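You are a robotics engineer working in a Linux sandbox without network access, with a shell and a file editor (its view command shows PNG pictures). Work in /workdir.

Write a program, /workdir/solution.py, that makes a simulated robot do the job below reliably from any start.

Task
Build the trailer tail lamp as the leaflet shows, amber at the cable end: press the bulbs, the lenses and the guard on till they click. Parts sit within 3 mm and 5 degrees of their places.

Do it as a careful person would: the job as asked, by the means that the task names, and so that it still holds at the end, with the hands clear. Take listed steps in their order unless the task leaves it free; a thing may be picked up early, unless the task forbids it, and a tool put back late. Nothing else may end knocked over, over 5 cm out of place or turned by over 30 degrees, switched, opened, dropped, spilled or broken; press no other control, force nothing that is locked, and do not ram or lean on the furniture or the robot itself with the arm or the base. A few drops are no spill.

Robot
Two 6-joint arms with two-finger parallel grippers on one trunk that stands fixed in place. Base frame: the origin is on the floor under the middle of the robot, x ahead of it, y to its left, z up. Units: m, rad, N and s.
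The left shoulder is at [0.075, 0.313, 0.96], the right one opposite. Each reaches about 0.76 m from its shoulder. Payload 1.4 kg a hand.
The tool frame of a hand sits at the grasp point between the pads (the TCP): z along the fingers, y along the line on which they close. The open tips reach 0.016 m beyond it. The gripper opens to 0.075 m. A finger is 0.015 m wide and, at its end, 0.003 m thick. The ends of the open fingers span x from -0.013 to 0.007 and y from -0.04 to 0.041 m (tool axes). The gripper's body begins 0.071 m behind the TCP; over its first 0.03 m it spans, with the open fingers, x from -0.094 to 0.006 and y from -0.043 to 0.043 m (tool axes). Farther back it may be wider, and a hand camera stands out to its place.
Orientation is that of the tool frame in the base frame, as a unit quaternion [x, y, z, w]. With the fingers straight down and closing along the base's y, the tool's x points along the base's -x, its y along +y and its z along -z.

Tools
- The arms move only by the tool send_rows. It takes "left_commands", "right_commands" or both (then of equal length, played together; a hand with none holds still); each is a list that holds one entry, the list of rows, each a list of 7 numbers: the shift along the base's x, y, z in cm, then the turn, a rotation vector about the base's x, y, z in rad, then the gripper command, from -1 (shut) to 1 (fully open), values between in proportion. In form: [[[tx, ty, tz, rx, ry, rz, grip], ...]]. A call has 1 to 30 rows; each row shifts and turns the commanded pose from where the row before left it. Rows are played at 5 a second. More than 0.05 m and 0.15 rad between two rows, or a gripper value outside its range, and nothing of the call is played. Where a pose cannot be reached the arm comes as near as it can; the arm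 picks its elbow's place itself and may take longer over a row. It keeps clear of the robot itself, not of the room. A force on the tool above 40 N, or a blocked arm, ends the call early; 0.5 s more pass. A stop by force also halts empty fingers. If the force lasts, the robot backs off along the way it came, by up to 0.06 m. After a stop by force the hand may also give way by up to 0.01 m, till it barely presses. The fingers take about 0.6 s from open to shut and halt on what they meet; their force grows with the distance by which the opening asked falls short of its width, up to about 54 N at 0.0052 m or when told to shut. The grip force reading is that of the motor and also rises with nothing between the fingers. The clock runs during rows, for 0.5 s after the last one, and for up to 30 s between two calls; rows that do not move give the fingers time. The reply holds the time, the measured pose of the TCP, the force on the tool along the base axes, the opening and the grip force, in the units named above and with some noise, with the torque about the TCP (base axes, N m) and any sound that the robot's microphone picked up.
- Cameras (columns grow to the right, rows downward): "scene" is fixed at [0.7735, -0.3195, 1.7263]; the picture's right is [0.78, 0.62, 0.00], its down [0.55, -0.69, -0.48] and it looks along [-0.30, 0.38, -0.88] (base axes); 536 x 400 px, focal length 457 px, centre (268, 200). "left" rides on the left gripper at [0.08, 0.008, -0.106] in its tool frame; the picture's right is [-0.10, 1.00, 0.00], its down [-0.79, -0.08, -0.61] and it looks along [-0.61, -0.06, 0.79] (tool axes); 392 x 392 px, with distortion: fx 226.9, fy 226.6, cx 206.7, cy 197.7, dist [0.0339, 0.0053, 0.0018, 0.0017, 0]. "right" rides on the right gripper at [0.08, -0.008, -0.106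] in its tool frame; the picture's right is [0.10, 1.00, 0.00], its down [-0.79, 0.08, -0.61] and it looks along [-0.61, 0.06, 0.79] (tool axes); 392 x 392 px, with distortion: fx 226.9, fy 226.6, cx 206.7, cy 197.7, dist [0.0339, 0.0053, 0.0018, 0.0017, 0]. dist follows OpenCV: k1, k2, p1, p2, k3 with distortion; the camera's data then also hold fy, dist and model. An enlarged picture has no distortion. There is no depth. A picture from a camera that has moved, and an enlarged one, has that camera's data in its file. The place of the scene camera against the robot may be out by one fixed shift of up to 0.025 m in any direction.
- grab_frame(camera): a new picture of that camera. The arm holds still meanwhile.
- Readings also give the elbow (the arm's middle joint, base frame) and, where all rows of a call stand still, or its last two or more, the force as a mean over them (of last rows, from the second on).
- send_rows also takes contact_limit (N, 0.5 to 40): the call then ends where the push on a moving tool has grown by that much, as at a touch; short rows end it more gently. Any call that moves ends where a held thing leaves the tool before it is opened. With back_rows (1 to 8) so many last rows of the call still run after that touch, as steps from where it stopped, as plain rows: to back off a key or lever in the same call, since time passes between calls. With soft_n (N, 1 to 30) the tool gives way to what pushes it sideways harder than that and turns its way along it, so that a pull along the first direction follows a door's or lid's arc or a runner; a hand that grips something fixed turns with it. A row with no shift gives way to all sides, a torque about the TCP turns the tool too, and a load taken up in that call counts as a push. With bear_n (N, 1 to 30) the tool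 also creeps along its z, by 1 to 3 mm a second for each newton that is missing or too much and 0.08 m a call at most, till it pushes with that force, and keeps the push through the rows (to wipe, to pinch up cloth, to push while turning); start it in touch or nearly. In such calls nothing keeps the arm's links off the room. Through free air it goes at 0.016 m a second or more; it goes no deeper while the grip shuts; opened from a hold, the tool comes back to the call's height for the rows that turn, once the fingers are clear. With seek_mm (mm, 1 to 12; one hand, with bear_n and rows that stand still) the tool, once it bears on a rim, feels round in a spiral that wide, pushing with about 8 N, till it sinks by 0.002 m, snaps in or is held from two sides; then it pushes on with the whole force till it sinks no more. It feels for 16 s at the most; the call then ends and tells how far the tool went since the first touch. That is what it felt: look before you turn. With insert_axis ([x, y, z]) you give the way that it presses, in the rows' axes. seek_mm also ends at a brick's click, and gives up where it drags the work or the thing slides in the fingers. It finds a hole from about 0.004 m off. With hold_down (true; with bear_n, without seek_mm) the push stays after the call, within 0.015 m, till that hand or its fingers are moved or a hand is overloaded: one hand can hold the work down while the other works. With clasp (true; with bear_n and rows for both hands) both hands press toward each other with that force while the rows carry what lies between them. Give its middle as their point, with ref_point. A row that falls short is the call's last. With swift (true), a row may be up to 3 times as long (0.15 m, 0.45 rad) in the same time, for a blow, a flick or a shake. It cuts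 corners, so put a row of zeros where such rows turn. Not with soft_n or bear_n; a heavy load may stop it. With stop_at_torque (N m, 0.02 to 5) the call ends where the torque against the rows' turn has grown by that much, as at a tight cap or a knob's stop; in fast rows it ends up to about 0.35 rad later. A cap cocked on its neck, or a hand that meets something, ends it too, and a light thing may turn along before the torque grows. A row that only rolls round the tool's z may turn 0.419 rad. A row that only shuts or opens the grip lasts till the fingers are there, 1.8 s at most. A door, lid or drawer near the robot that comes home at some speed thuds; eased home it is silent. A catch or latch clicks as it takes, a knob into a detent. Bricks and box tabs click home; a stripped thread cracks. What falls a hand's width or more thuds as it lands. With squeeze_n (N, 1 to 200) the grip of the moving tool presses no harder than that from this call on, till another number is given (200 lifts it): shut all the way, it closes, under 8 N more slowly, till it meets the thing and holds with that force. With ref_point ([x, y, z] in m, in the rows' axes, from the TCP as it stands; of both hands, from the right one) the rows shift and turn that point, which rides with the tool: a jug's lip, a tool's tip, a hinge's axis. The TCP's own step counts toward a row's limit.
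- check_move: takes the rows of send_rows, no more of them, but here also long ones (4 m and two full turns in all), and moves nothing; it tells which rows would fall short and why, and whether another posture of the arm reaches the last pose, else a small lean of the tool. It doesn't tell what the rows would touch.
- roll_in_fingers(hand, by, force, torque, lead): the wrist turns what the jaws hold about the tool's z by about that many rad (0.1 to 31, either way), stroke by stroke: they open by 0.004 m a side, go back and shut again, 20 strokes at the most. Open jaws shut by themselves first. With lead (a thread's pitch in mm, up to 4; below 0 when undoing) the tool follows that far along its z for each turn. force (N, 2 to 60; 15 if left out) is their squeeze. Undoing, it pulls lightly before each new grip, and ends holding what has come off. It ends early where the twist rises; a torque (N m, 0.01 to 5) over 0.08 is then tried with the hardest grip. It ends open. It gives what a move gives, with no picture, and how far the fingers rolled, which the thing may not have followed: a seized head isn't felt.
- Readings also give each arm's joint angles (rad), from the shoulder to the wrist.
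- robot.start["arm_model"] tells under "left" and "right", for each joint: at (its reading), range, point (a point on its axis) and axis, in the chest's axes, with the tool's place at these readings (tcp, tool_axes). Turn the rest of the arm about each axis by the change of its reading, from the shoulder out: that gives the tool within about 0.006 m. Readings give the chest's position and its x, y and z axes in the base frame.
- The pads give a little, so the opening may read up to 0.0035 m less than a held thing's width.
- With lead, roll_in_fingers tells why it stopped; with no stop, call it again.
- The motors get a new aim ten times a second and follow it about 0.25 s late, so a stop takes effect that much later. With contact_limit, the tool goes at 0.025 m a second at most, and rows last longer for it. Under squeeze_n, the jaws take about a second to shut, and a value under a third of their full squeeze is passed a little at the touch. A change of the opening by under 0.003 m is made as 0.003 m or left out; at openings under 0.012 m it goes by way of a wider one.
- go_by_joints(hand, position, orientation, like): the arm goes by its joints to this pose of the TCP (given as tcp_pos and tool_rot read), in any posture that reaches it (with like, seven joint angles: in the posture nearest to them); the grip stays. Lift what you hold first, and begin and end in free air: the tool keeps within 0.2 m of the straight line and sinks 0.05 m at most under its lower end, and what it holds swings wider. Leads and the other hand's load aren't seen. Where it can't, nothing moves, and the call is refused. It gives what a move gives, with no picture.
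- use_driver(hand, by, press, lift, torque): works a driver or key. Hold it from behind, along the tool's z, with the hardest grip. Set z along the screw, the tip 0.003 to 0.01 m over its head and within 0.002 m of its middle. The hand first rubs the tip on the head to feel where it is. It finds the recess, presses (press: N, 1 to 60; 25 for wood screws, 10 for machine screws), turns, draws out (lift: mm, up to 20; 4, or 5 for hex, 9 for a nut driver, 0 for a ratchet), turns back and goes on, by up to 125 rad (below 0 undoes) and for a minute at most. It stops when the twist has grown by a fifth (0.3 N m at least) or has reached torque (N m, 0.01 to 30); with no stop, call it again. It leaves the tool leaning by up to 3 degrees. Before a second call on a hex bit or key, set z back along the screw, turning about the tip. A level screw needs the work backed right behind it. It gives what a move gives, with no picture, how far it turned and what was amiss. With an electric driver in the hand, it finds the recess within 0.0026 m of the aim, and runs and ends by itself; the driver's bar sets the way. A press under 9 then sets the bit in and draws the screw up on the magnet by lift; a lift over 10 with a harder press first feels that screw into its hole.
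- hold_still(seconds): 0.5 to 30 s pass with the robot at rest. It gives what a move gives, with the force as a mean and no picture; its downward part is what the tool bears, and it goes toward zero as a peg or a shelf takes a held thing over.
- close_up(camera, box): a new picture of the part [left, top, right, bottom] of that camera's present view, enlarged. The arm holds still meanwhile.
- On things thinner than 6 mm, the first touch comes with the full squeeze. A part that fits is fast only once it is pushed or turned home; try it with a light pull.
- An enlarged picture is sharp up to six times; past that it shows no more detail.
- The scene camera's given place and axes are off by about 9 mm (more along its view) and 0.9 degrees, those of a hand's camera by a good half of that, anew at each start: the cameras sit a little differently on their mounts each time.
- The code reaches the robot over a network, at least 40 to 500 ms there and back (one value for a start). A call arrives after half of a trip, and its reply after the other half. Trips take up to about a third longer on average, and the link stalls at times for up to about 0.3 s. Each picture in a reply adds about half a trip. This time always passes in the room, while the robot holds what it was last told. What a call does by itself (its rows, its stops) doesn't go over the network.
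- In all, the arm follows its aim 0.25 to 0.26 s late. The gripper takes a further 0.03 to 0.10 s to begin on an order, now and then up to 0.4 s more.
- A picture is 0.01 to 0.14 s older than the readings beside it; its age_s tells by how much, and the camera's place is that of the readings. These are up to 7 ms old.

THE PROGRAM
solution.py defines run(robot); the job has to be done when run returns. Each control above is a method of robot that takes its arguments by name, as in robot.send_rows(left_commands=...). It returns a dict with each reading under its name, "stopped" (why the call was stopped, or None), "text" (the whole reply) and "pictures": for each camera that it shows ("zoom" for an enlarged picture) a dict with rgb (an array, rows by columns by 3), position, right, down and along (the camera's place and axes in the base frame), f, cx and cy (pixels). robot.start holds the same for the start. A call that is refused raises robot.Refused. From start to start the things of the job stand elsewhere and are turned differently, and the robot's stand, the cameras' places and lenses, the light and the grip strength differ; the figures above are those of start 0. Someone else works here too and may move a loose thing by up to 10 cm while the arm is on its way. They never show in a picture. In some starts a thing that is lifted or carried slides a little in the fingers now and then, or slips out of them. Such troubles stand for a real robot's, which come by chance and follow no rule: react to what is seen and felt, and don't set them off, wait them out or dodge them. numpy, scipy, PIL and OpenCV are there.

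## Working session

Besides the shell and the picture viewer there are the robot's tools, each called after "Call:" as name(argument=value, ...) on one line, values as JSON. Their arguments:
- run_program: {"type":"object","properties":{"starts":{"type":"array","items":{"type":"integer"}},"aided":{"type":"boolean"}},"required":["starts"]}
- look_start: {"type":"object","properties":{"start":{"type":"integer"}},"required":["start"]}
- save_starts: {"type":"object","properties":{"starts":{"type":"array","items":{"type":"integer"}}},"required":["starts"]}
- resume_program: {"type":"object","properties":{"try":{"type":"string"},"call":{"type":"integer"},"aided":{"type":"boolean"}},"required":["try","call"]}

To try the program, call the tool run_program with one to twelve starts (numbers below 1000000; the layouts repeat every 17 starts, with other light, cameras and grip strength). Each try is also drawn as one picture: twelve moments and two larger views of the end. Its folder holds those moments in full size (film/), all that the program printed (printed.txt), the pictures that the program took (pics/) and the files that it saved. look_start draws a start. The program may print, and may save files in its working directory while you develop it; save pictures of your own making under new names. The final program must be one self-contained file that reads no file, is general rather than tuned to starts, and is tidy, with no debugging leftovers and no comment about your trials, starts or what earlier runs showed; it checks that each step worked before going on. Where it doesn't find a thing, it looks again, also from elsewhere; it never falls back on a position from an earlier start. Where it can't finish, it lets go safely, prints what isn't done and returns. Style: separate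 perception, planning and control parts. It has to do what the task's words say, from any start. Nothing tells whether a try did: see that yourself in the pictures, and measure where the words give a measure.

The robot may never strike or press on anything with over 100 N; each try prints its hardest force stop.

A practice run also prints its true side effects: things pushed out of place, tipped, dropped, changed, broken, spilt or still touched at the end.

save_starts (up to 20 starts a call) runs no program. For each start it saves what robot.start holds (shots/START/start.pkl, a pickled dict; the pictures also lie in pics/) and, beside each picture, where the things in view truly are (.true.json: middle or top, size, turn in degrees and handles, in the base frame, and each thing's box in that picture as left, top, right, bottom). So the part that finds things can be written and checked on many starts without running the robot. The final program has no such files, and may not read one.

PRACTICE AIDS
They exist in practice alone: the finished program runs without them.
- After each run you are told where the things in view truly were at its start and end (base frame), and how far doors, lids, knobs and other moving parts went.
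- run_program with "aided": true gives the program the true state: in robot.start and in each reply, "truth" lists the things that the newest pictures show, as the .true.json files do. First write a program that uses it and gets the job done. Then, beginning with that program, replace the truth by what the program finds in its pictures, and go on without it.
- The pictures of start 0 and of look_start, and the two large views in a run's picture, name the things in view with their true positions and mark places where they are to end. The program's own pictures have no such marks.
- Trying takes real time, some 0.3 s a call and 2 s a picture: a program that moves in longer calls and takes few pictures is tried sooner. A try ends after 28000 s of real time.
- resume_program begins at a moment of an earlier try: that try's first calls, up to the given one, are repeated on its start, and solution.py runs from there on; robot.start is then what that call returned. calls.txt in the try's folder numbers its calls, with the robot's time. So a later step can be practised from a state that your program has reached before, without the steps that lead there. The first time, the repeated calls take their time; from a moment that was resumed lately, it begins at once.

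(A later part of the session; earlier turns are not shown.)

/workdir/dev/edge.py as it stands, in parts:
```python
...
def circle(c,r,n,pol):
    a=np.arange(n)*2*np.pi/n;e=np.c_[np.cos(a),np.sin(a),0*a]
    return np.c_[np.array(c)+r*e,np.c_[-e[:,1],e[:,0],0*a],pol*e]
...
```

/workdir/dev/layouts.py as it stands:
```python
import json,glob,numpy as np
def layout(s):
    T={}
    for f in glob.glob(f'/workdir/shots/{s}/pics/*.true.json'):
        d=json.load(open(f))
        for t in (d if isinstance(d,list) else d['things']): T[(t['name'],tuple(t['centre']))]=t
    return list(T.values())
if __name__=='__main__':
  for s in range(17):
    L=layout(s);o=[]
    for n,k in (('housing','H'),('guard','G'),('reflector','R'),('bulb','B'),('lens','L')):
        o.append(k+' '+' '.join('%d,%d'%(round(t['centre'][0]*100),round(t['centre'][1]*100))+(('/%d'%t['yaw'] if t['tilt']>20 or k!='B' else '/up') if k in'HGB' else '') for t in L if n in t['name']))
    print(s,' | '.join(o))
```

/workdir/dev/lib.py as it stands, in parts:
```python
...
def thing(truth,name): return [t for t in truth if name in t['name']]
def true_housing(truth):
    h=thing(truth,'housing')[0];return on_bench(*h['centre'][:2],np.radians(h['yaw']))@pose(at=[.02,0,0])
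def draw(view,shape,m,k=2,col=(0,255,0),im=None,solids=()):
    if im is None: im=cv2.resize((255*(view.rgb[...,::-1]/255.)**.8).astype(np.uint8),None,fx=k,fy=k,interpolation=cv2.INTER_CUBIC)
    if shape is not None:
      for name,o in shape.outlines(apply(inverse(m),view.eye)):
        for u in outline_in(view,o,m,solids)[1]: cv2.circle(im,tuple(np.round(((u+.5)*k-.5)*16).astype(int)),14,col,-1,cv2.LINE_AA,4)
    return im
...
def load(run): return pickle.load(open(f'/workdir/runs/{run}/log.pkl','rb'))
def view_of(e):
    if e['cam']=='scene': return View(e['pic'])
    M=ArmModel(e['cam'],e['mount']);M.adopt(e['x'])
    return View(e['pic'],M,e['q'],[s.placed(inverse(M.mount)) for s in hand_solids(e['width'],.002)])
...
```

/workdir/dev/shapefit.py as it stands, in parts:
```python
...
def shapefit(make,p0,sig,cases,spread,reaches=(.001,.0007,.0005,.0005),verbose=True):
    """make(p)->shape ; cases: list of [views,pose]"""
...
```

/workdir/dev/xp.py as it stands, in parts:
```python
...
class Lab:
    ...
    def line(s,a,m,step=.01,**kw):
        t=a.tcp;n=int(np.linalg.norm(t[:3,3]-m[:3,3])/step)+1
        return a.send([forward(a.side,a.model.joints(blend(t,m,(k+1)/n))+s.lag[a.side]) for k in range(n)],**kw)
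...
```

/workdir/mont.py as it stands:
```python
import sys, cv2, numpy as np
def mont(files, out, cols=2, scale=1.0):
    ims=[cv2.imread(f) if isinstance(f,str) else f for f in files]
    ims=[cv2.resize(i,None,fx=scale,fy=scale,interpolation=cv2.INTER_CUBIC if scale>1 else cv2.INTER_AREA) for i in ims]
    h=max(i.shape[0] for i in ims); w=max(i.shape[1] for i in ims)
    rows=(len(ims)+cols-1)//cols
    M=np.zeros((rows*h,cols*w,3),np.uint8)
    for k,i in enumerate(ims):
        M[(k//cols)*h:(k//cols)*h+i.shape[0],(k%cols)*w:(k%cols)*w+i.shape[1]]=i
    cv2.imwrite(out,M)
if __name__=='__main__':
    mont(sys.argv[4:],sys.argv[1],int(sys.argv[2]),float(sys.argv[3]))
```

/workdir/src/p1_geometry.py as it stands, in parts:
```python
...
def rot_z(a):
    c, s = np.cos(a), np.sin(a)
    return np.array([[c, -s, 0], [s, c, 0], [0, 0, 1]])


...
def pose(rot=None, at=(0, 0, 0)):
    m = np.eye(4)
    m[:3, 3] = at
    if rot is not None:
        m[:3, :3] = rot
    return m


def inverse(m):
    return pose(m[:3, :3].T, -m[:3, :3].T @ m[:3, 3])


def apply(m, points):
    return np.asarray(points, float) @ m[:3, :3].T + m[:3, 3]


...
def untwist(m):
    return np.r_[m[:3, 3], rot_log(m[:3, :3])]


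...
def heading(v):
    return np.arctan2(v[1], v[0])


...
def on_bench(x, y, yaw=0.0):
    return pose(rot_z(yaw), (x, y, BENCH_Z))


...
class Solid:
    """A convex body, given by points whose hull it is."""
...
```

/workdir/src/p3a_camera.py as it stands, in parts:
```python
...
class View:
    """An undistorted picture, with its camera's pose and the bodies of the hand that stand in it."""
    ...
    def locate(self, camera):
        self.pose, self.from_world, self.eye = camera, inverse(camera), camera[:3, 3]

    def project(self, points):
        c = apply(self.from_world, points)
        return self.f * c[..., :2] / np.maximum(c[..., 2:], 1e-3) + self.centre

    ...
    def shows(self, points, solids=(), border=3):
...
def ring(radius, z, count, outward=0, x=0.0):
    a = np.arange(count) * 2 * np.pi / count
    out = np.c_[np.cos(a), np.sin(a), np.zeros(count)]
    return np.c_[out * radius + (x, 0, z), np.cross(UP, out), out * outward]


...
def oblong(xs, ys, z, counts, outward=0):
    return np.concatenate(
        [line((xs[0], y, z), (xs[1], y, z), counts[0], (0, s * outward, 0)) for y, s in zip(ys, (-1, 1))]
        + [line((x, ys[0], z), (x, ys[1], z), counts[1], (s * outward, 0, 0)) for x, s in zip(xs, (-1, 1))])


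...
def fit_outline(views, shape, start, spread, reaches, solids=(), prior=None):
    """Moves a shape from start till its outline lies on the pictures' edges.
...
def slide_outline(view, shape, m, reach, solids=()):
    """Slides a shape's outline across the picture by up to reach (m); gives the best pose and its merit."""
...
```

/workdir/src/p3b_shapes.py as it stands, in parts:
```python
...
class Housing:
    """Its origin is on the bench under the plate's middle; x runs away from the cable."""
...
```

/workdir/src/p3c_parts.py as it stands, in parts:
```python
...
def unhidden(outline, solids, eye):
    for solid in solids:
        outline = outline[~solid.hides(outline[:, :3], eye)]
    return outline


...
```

View /workdir/v/a.png

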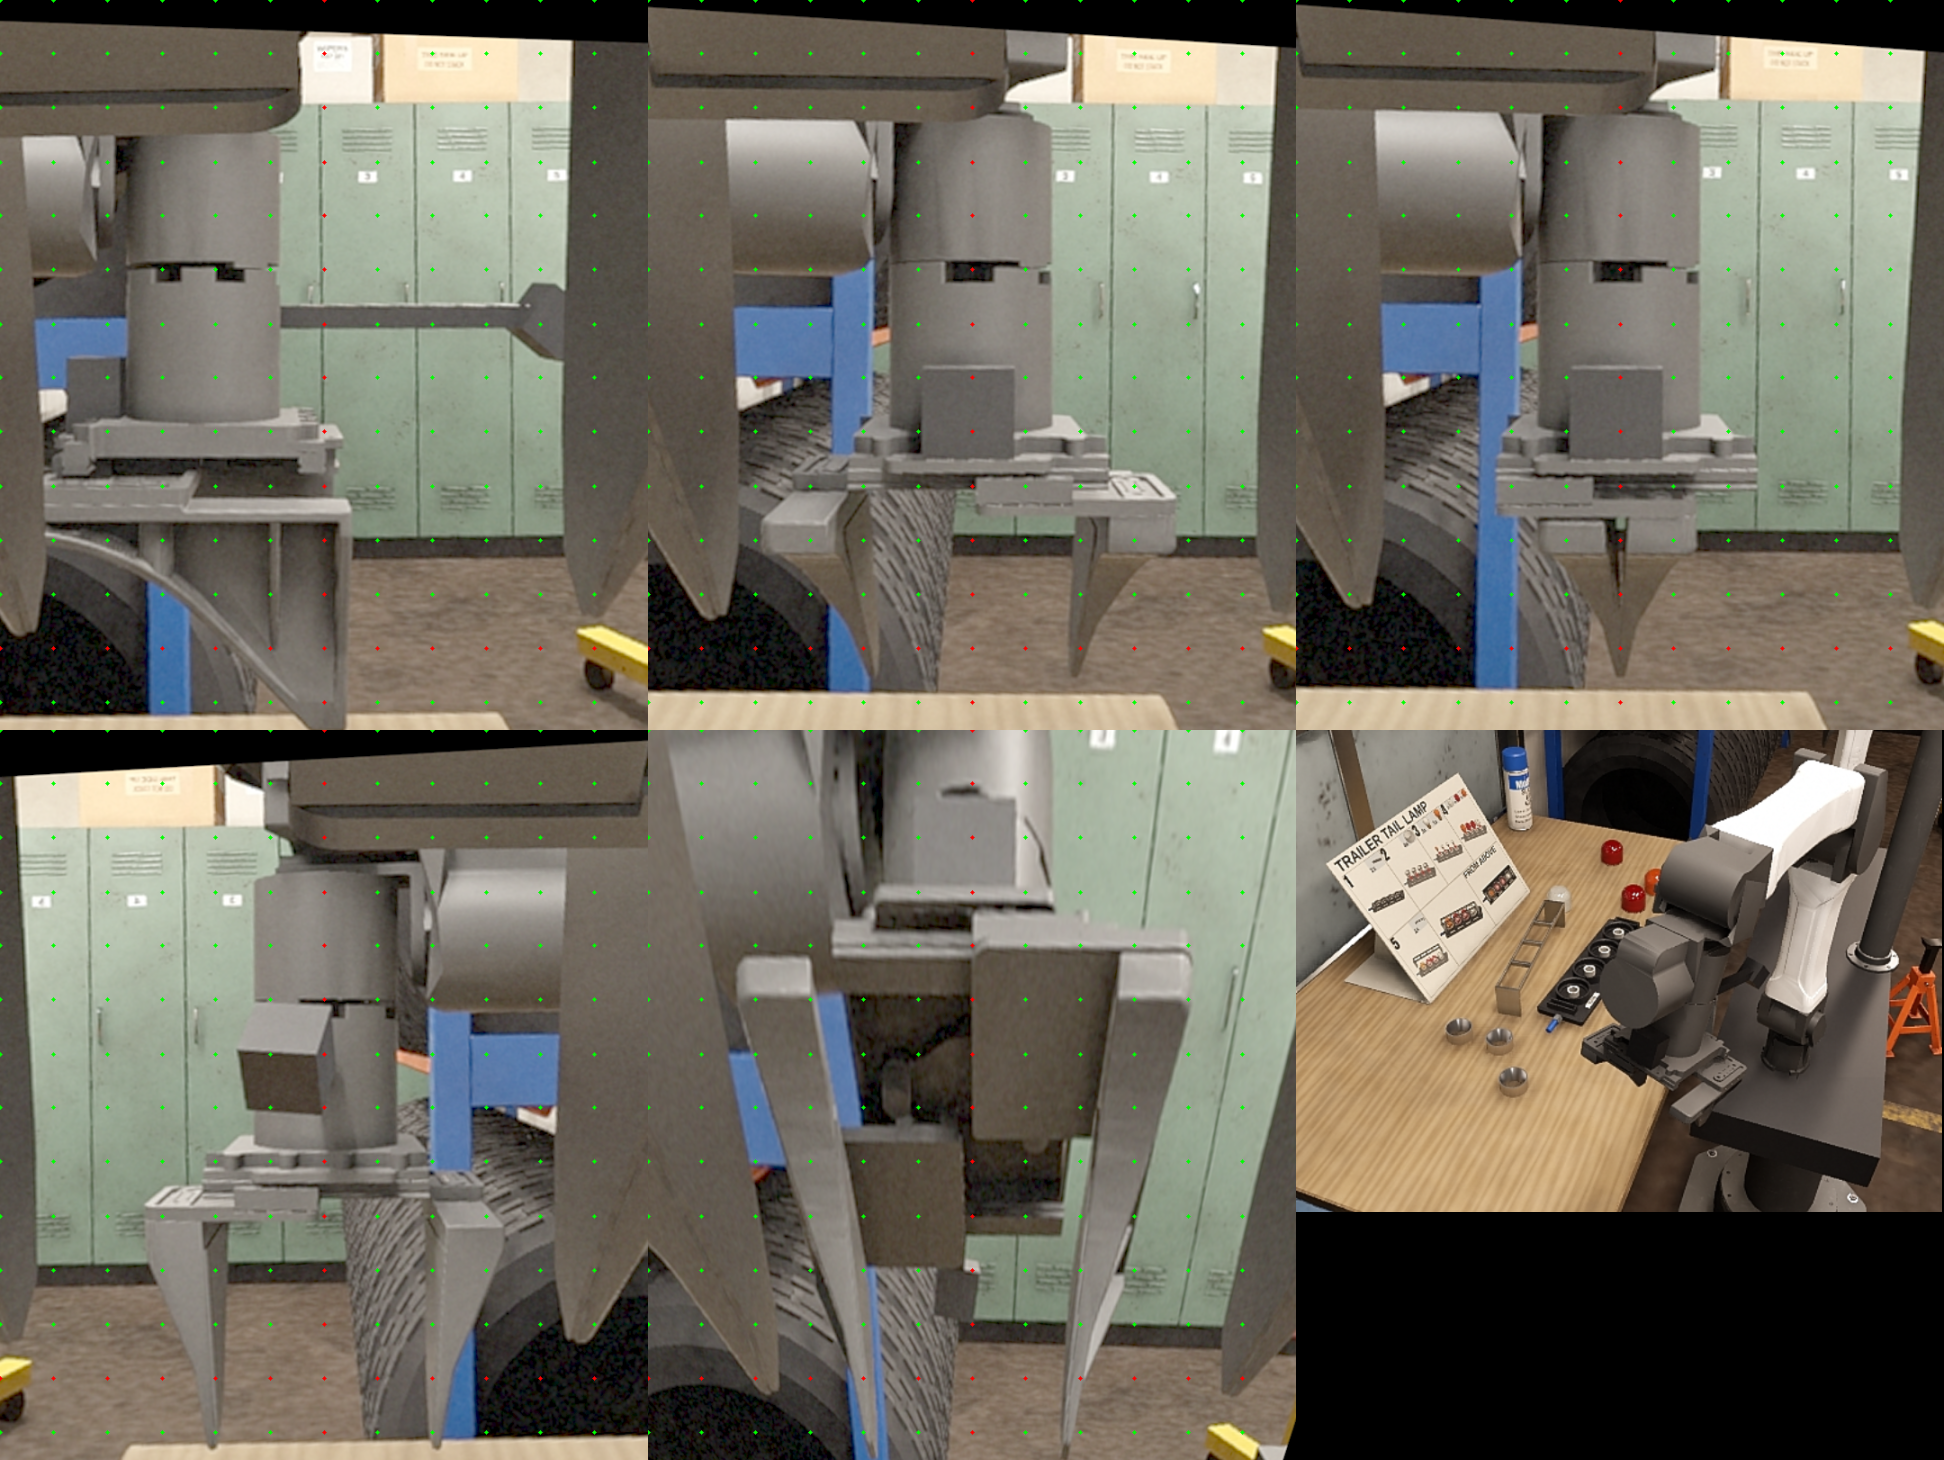

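```bash
cd /workdir && cat > dev/t13.py <<'E'
from lib import *
import json
from layouts import layout
def boxlines(im,v,m,xs,ys,zs,col,k):
    P=np.array(list(itertools.product(xs,ys,zs)));px=(v.project(apply(m,P))+.5)*k
    for i in range(8):
        for j in (1,2,4):
            if i^j>i: cv2.line(im,tuple(px[i].astype(int)),tuple(px[i^j].astype(int)),col,1,cv2.LINE_AA)
ims=[]
for s in (0,1,9,13,15,6):
    st=pickle.load(open(f'/workdir/shots/{s}/start.pkl','rb'));v=View(st['pictures']['scene']);T=layout(s);H=true_housing(T)
    m=slide_outline(v,Housing(),H,.05)[0];F=fit_outline([v],Housing(),m,[.02]*3+[.02]*3,(.006,.004,.003,.002));v.locate(H@inverse(F.pose)@v.pose)
    im=draw(v,None,None,1.4);boxlines(im,v,np.eye(4),(-.09,.15),(-.42,.42),(.81,.86),(0,255,0),1.4)
    for t in thing(T,'leaflet'):
        if t['centre'][1]<.6: boxlines(im,v,on_bench(*t['centre'][:2],np.radians(t['yaw'])),(-.21,.21),(-.0965,.0965),(0,.265),(255,0,0),1.4);print(s,t['size'],apply(inverse(H),t['centre']),(t['yaw']-np.degrees(heading(H[:3,0]))+90)%180-90)
    ims.append(im)
mont(ims,'/workdir/v/a.png',3,1)
for s in range(17):
    T=layout(s);H=true_housing(T)
    print(s,[(np.round(apply(inverse(H),t['centre'])[:2],2).tolist(),round((t['yaw']-np.degrees(heading(H[:3,0]))+90)%180-90)) for t in thing(T,'leaflet')+thing(T,'guard')],[np.round(apply(inverse(H),t['centre'])[:2],3).tolist() for t in thing(T,'bulb') if t['tilt']<20])
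E
export OMP_NUM_THREADS=1; cd dev && python3 t13.py
```

```text
1 [0.42, 0.193, 0.265] [0.073 0.349 0.133] -5.0
15 [0.42, 0.193, 0.265] [-0.1759 -0.2703  0.133 ] -5.0
0 [([-0.0, 0.12], 10)] []
1 [([0.07, 0.35], -5), ([0.02, 0.12], 4)] []
2 [([0.0, 0.1], -6)] []
3 [([0.03, 0.1], 1)] []
4 [([-0.09, 0.14], 4)] []
5 [([-0.07, 0.15], -22)] []
6 [([-0.02, 0.13], 15)] [[0.007, -0.138], [-0.049, -0.138]]
7 [([0.01, 0.38], -1), ([0.04, 0.14], -10)] [[0.028, -0.115], [-0.028, -0.115]]
8 [([-0.05, 0.11], 0)] [[0.028, -0.115], [-0.028, -0.115]]
9 [([-0.04, 0.12], 12)] []
10 [([0.02, 0.11], 2)] [[-0.013, -0.127]]
11 [([0.03, 0.15], -19)] [[-0.122, -0.117]]
12 [([-0.1, 0.36], 4), ([0.0, 0.11], 7)] [[0.033, -0.119]]
13 [([-0.07, 0.12], -3)] [[-0.028, -0.137]]
14 [([-0.02, 0.13], 5)] [[0.098, -0.119]]
15 [([-0.18, -0.27], -5), ([-0.1, -0.11], -12)] []
16 [([-0.02, 0.36], 8), ([0.01, 0.11], -2)] []
```

View /workdir/v/a.png

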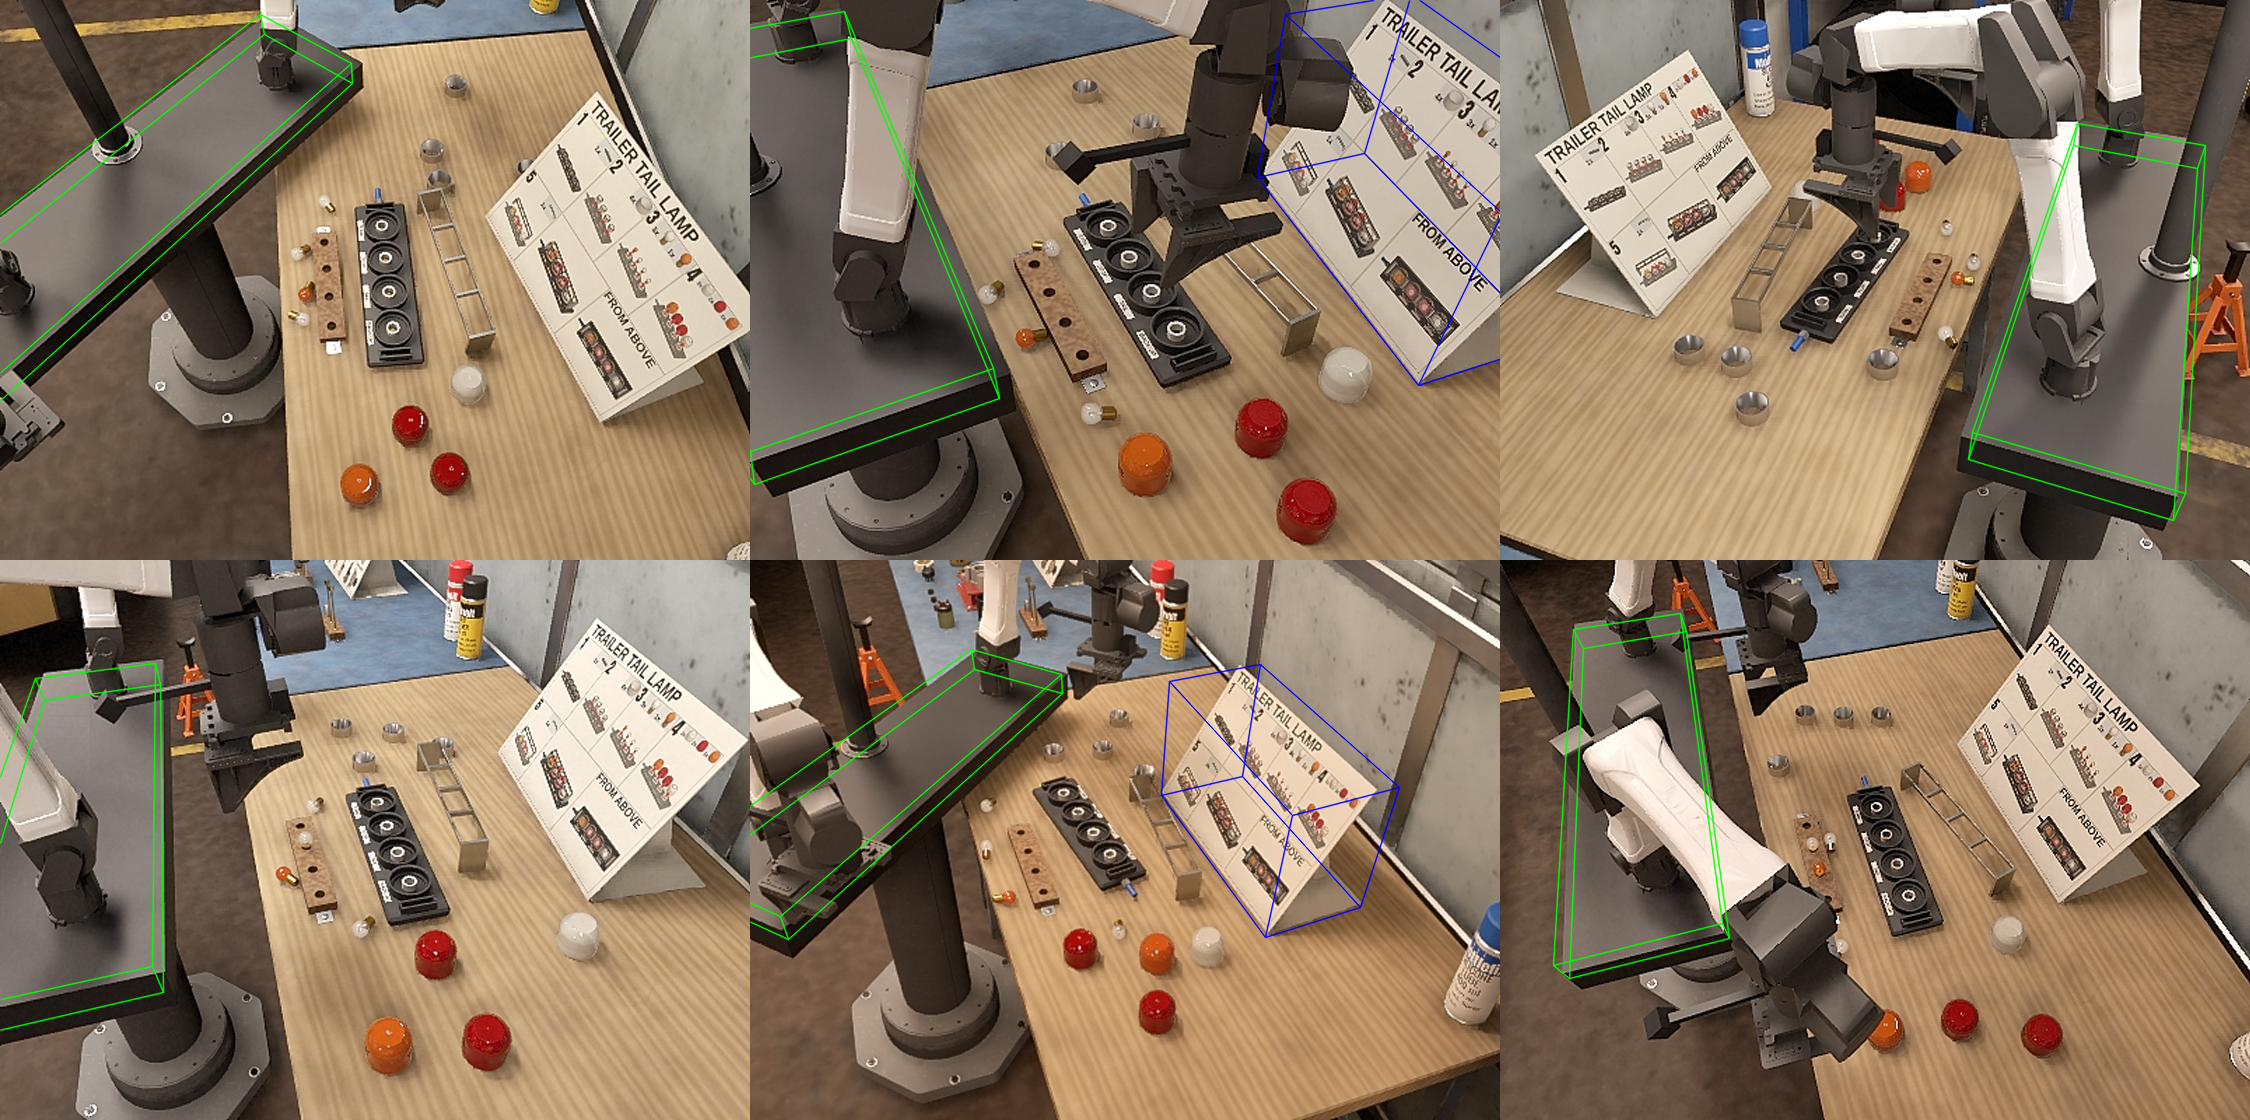

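```bash
cd /workdir && cat >> dev/lib.py <<'E'
def top_view(v,m,xs,ys,z,k=2000,gam=.7):
    X,Y=np.meshgrid(np.arange(*xs,1/k),np.arange(*ys,1/k));px=v.project(apply(m,np.stack([X,Y,z+0*X],-1))).astype(np.float32)
    im=cv2.remap(v.rgb[...,::-1].copy(),px[...,0],px[...,1],cv2.INTER_CUBIC);im=(255*(im/255.)**gam).astype(np.uint8)
    for x in np.arange(np.ceil(xs[0]*50),xs[1]*50)/50:
        for y in np.arange(np.ceil(ys[0]*50),ys[1]*50)/50: cv2.circle(im,(int((x-xs[0])*k),int((y-ys[0])*k)),1,(0,255,0) if abs(x)>1e-6 and abs(y)>1e-6 else (0,0,255),-1)
    return im
E
cat > dev/t14.py <<'E'
from shapefit import *
L=load('007_start1');H=L[0]['H'];x=L[-1]['x'];V=[]
for e in L:
    if e['cam']=='scene': continue
    e['x']=x;v=view_of(e)
    if v.shows(apply(H,np.c_[np.linspace(-.1,.1,9),np.full(9,-.118),np.full(9,.018)])).sum()>=5 and v.f<300: V.append(v)
def make(p):
    p=p/1000
    class B:
        contrast=.02
        def outlines(s,eye):
            tabs=[oblong(sorted((k*p[0],k*p[5])),(-p[6],p[6]),.002,(3,4)) for k in(-1,1)]
            o=np.concatenate([oblong((-p[0],p[0]),(-p[1],p[1]),p[2],(30,6))]+[ring(p[4],p[2],12,0,k*p[3]) for k in(-1.5,-.5,.5,1.5)]+tabs)
            return [('colour',unhidden(o,[Solid.box((-p[0],p[0]),(-p[1],p[1]),(0,p[2]-.0005))],eye))]
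    return B()
p0=np.array([114,18,18,56,8,134,10.])
F=max((fit_outline(V[:4],make(p0),H@pose(at=[dx,-.118,0]),[.01,.01,1e-4,1e-4,1e-4,.05],(.006,.004,.003,.002)) for dx in np.arange(-.04,.04,.008)),key=lambda F:F.support);print(len(V),F.support,untwist(inverse(H)@F.pose))
cases=[[V[:8],F.pose]];p=shapefit(make,p0,3,cases,np.array([.01,.01,1e-4,1e-4,1e-4,.05]),(.003,.003,.002,.002,.0015))
mont([top_view(v,cases[0][1],(-.16,.16),(-.05,.05),p[2]/1000,2500) for v in V[:6]],'/workdir/v/a.png',2,1)
E
export OMP_NUM_THREADS=1; cd dev && time python3 t14.py
```

```text
10 0.25336927223719674 [-0.014  -0.1189 -0.      0.     -0.     -0.0048]
[119.05  17.16  17.54  55.9    8.39 134.36   8.55] 1.7169995967398457
[120.88  15.74  17.22  55.92   9.6  135.03   7.66] 2.0341283787851427
[120.2   14.8   17.29  55.83   9.53 134.4    6.69] 1.5582431222763578
[119.9   14.49  17.7   55.14  10.19 134.32   6.35] 1.4954218761056999
[120.03  14.46  17.59  55.22  10.33 134.27   6.34] 1.461213163000207
real	0m5.007s
user	0m4.864s
sys	0m0.121s
```

View /workdir/v/a.png

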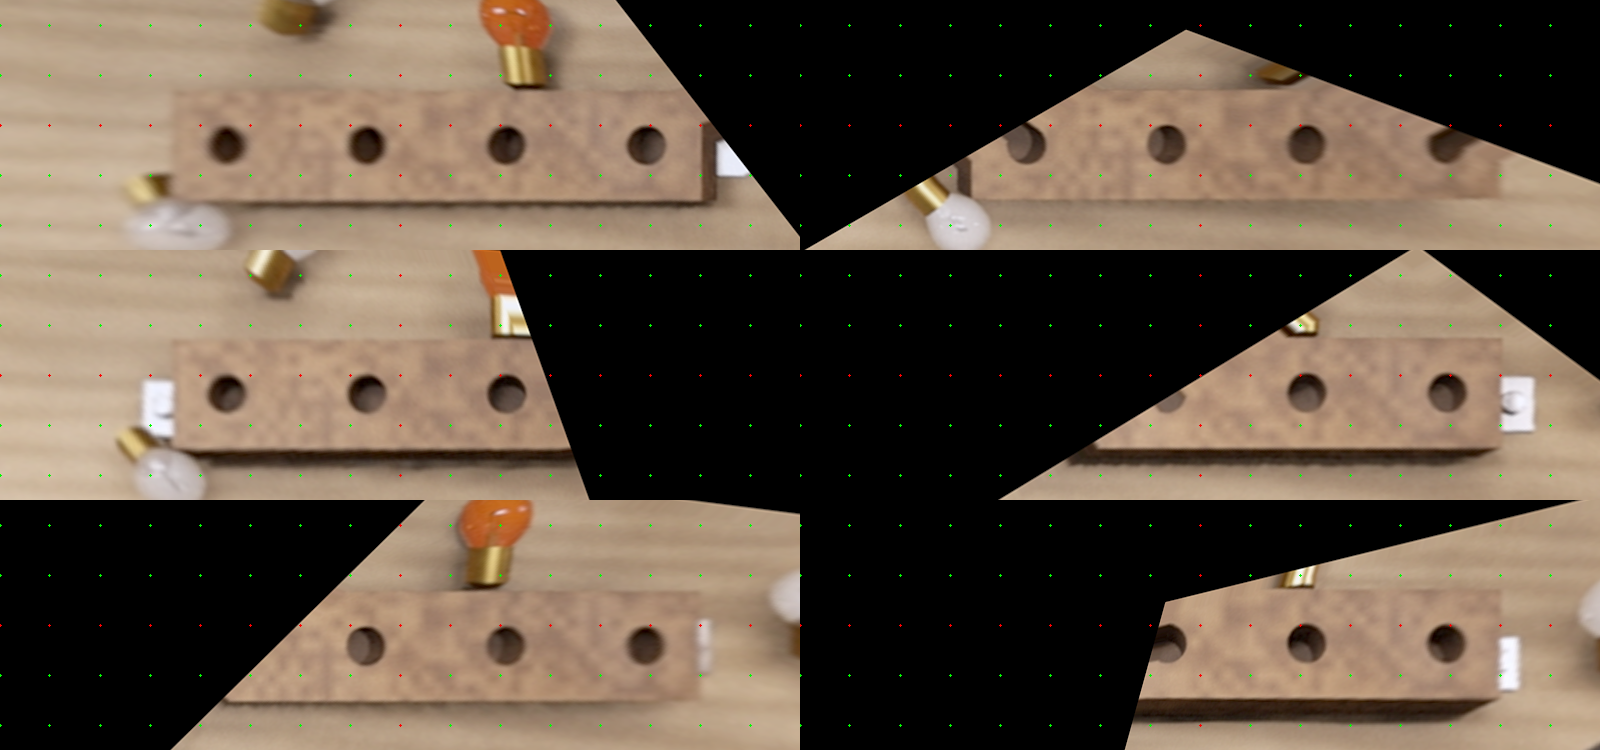

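```bash
cd /workdir && ls src dev && wc -l src/*.py && cat > dev/t15.py <<'E'
from lib import *
from layouts import layout
ims=[]
for s,r in ((1,'004_start1'),(15,None)):
    st=pickle.load(open(f'/workdir/shots/{s}/start.pkl','rb'));v=View(st['pictures']['scene']);T=layout(s);H=true_housing(T)
    m=slide_outline(v,Housing(),H,.05)[0];F=fit_outline([v],Housing(),m,[.02]*3+[.02]*3,(.006,.004,.003,.002));v.locate(H@inverse(F.pose)@v.pose)
    t=[t for t in thing(T,'leaflet') if t['centre'][1]<.6][0];m=on_bench(*t['centre'][:2],np.radians(t['yaw']))
    if apply(inverse(m),H[:3,3])[1]>0: m=m@pose(rot_z(np.pi))
    for back in (.02,.045):
        im=draw(v,None,None,1.6)
        for Q in ([(-.21,-.0965,0),(.21,-.0965,0),(.21,back,.265),(-.21,back,.265)],[(.21,-.0965,0),(.21,.0965,0),(.21,back,.265)]):
            cv2.polylines(im,[((v.project(apply(m,Q))+.5)*1.6).astype(np.int32)],True,(0,255,0),1,cv2.LINE_AA)
        ims.append(im[:,380:])
mont(ims,'/workdir/v/a.png',4,1)
E
export OMP_NUM_THREADS=1; cd dev && python3 t15.py
```

```text
dev:
__pycache__
core.py
edge.py
kin0.py
layouts.py
lib.py
shapefit.py
show.py
t1.py
t10.py
t11.py
t12.py
t13.py
t14.py
t2.py
t3.py
t4.py
t5.py
t6.py
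t7.py
t8.py
t9.py
xp.py

src:
p0_head.py
p1_geometry.py
p2_kinematics.py
p3a_camera.py
p3b_shapes.py
p3c_parts.py
p5a_arm.py
   15 src/p0_head.py
  128 src/p1_geometry.py
  111 src/p2_kinematics.py
  194 src/p3a_camera.py
   46 src/p3b_shapes.py
   85 src/p3c_parts.py
  100 src/p5a_arm.py
  679 total
```

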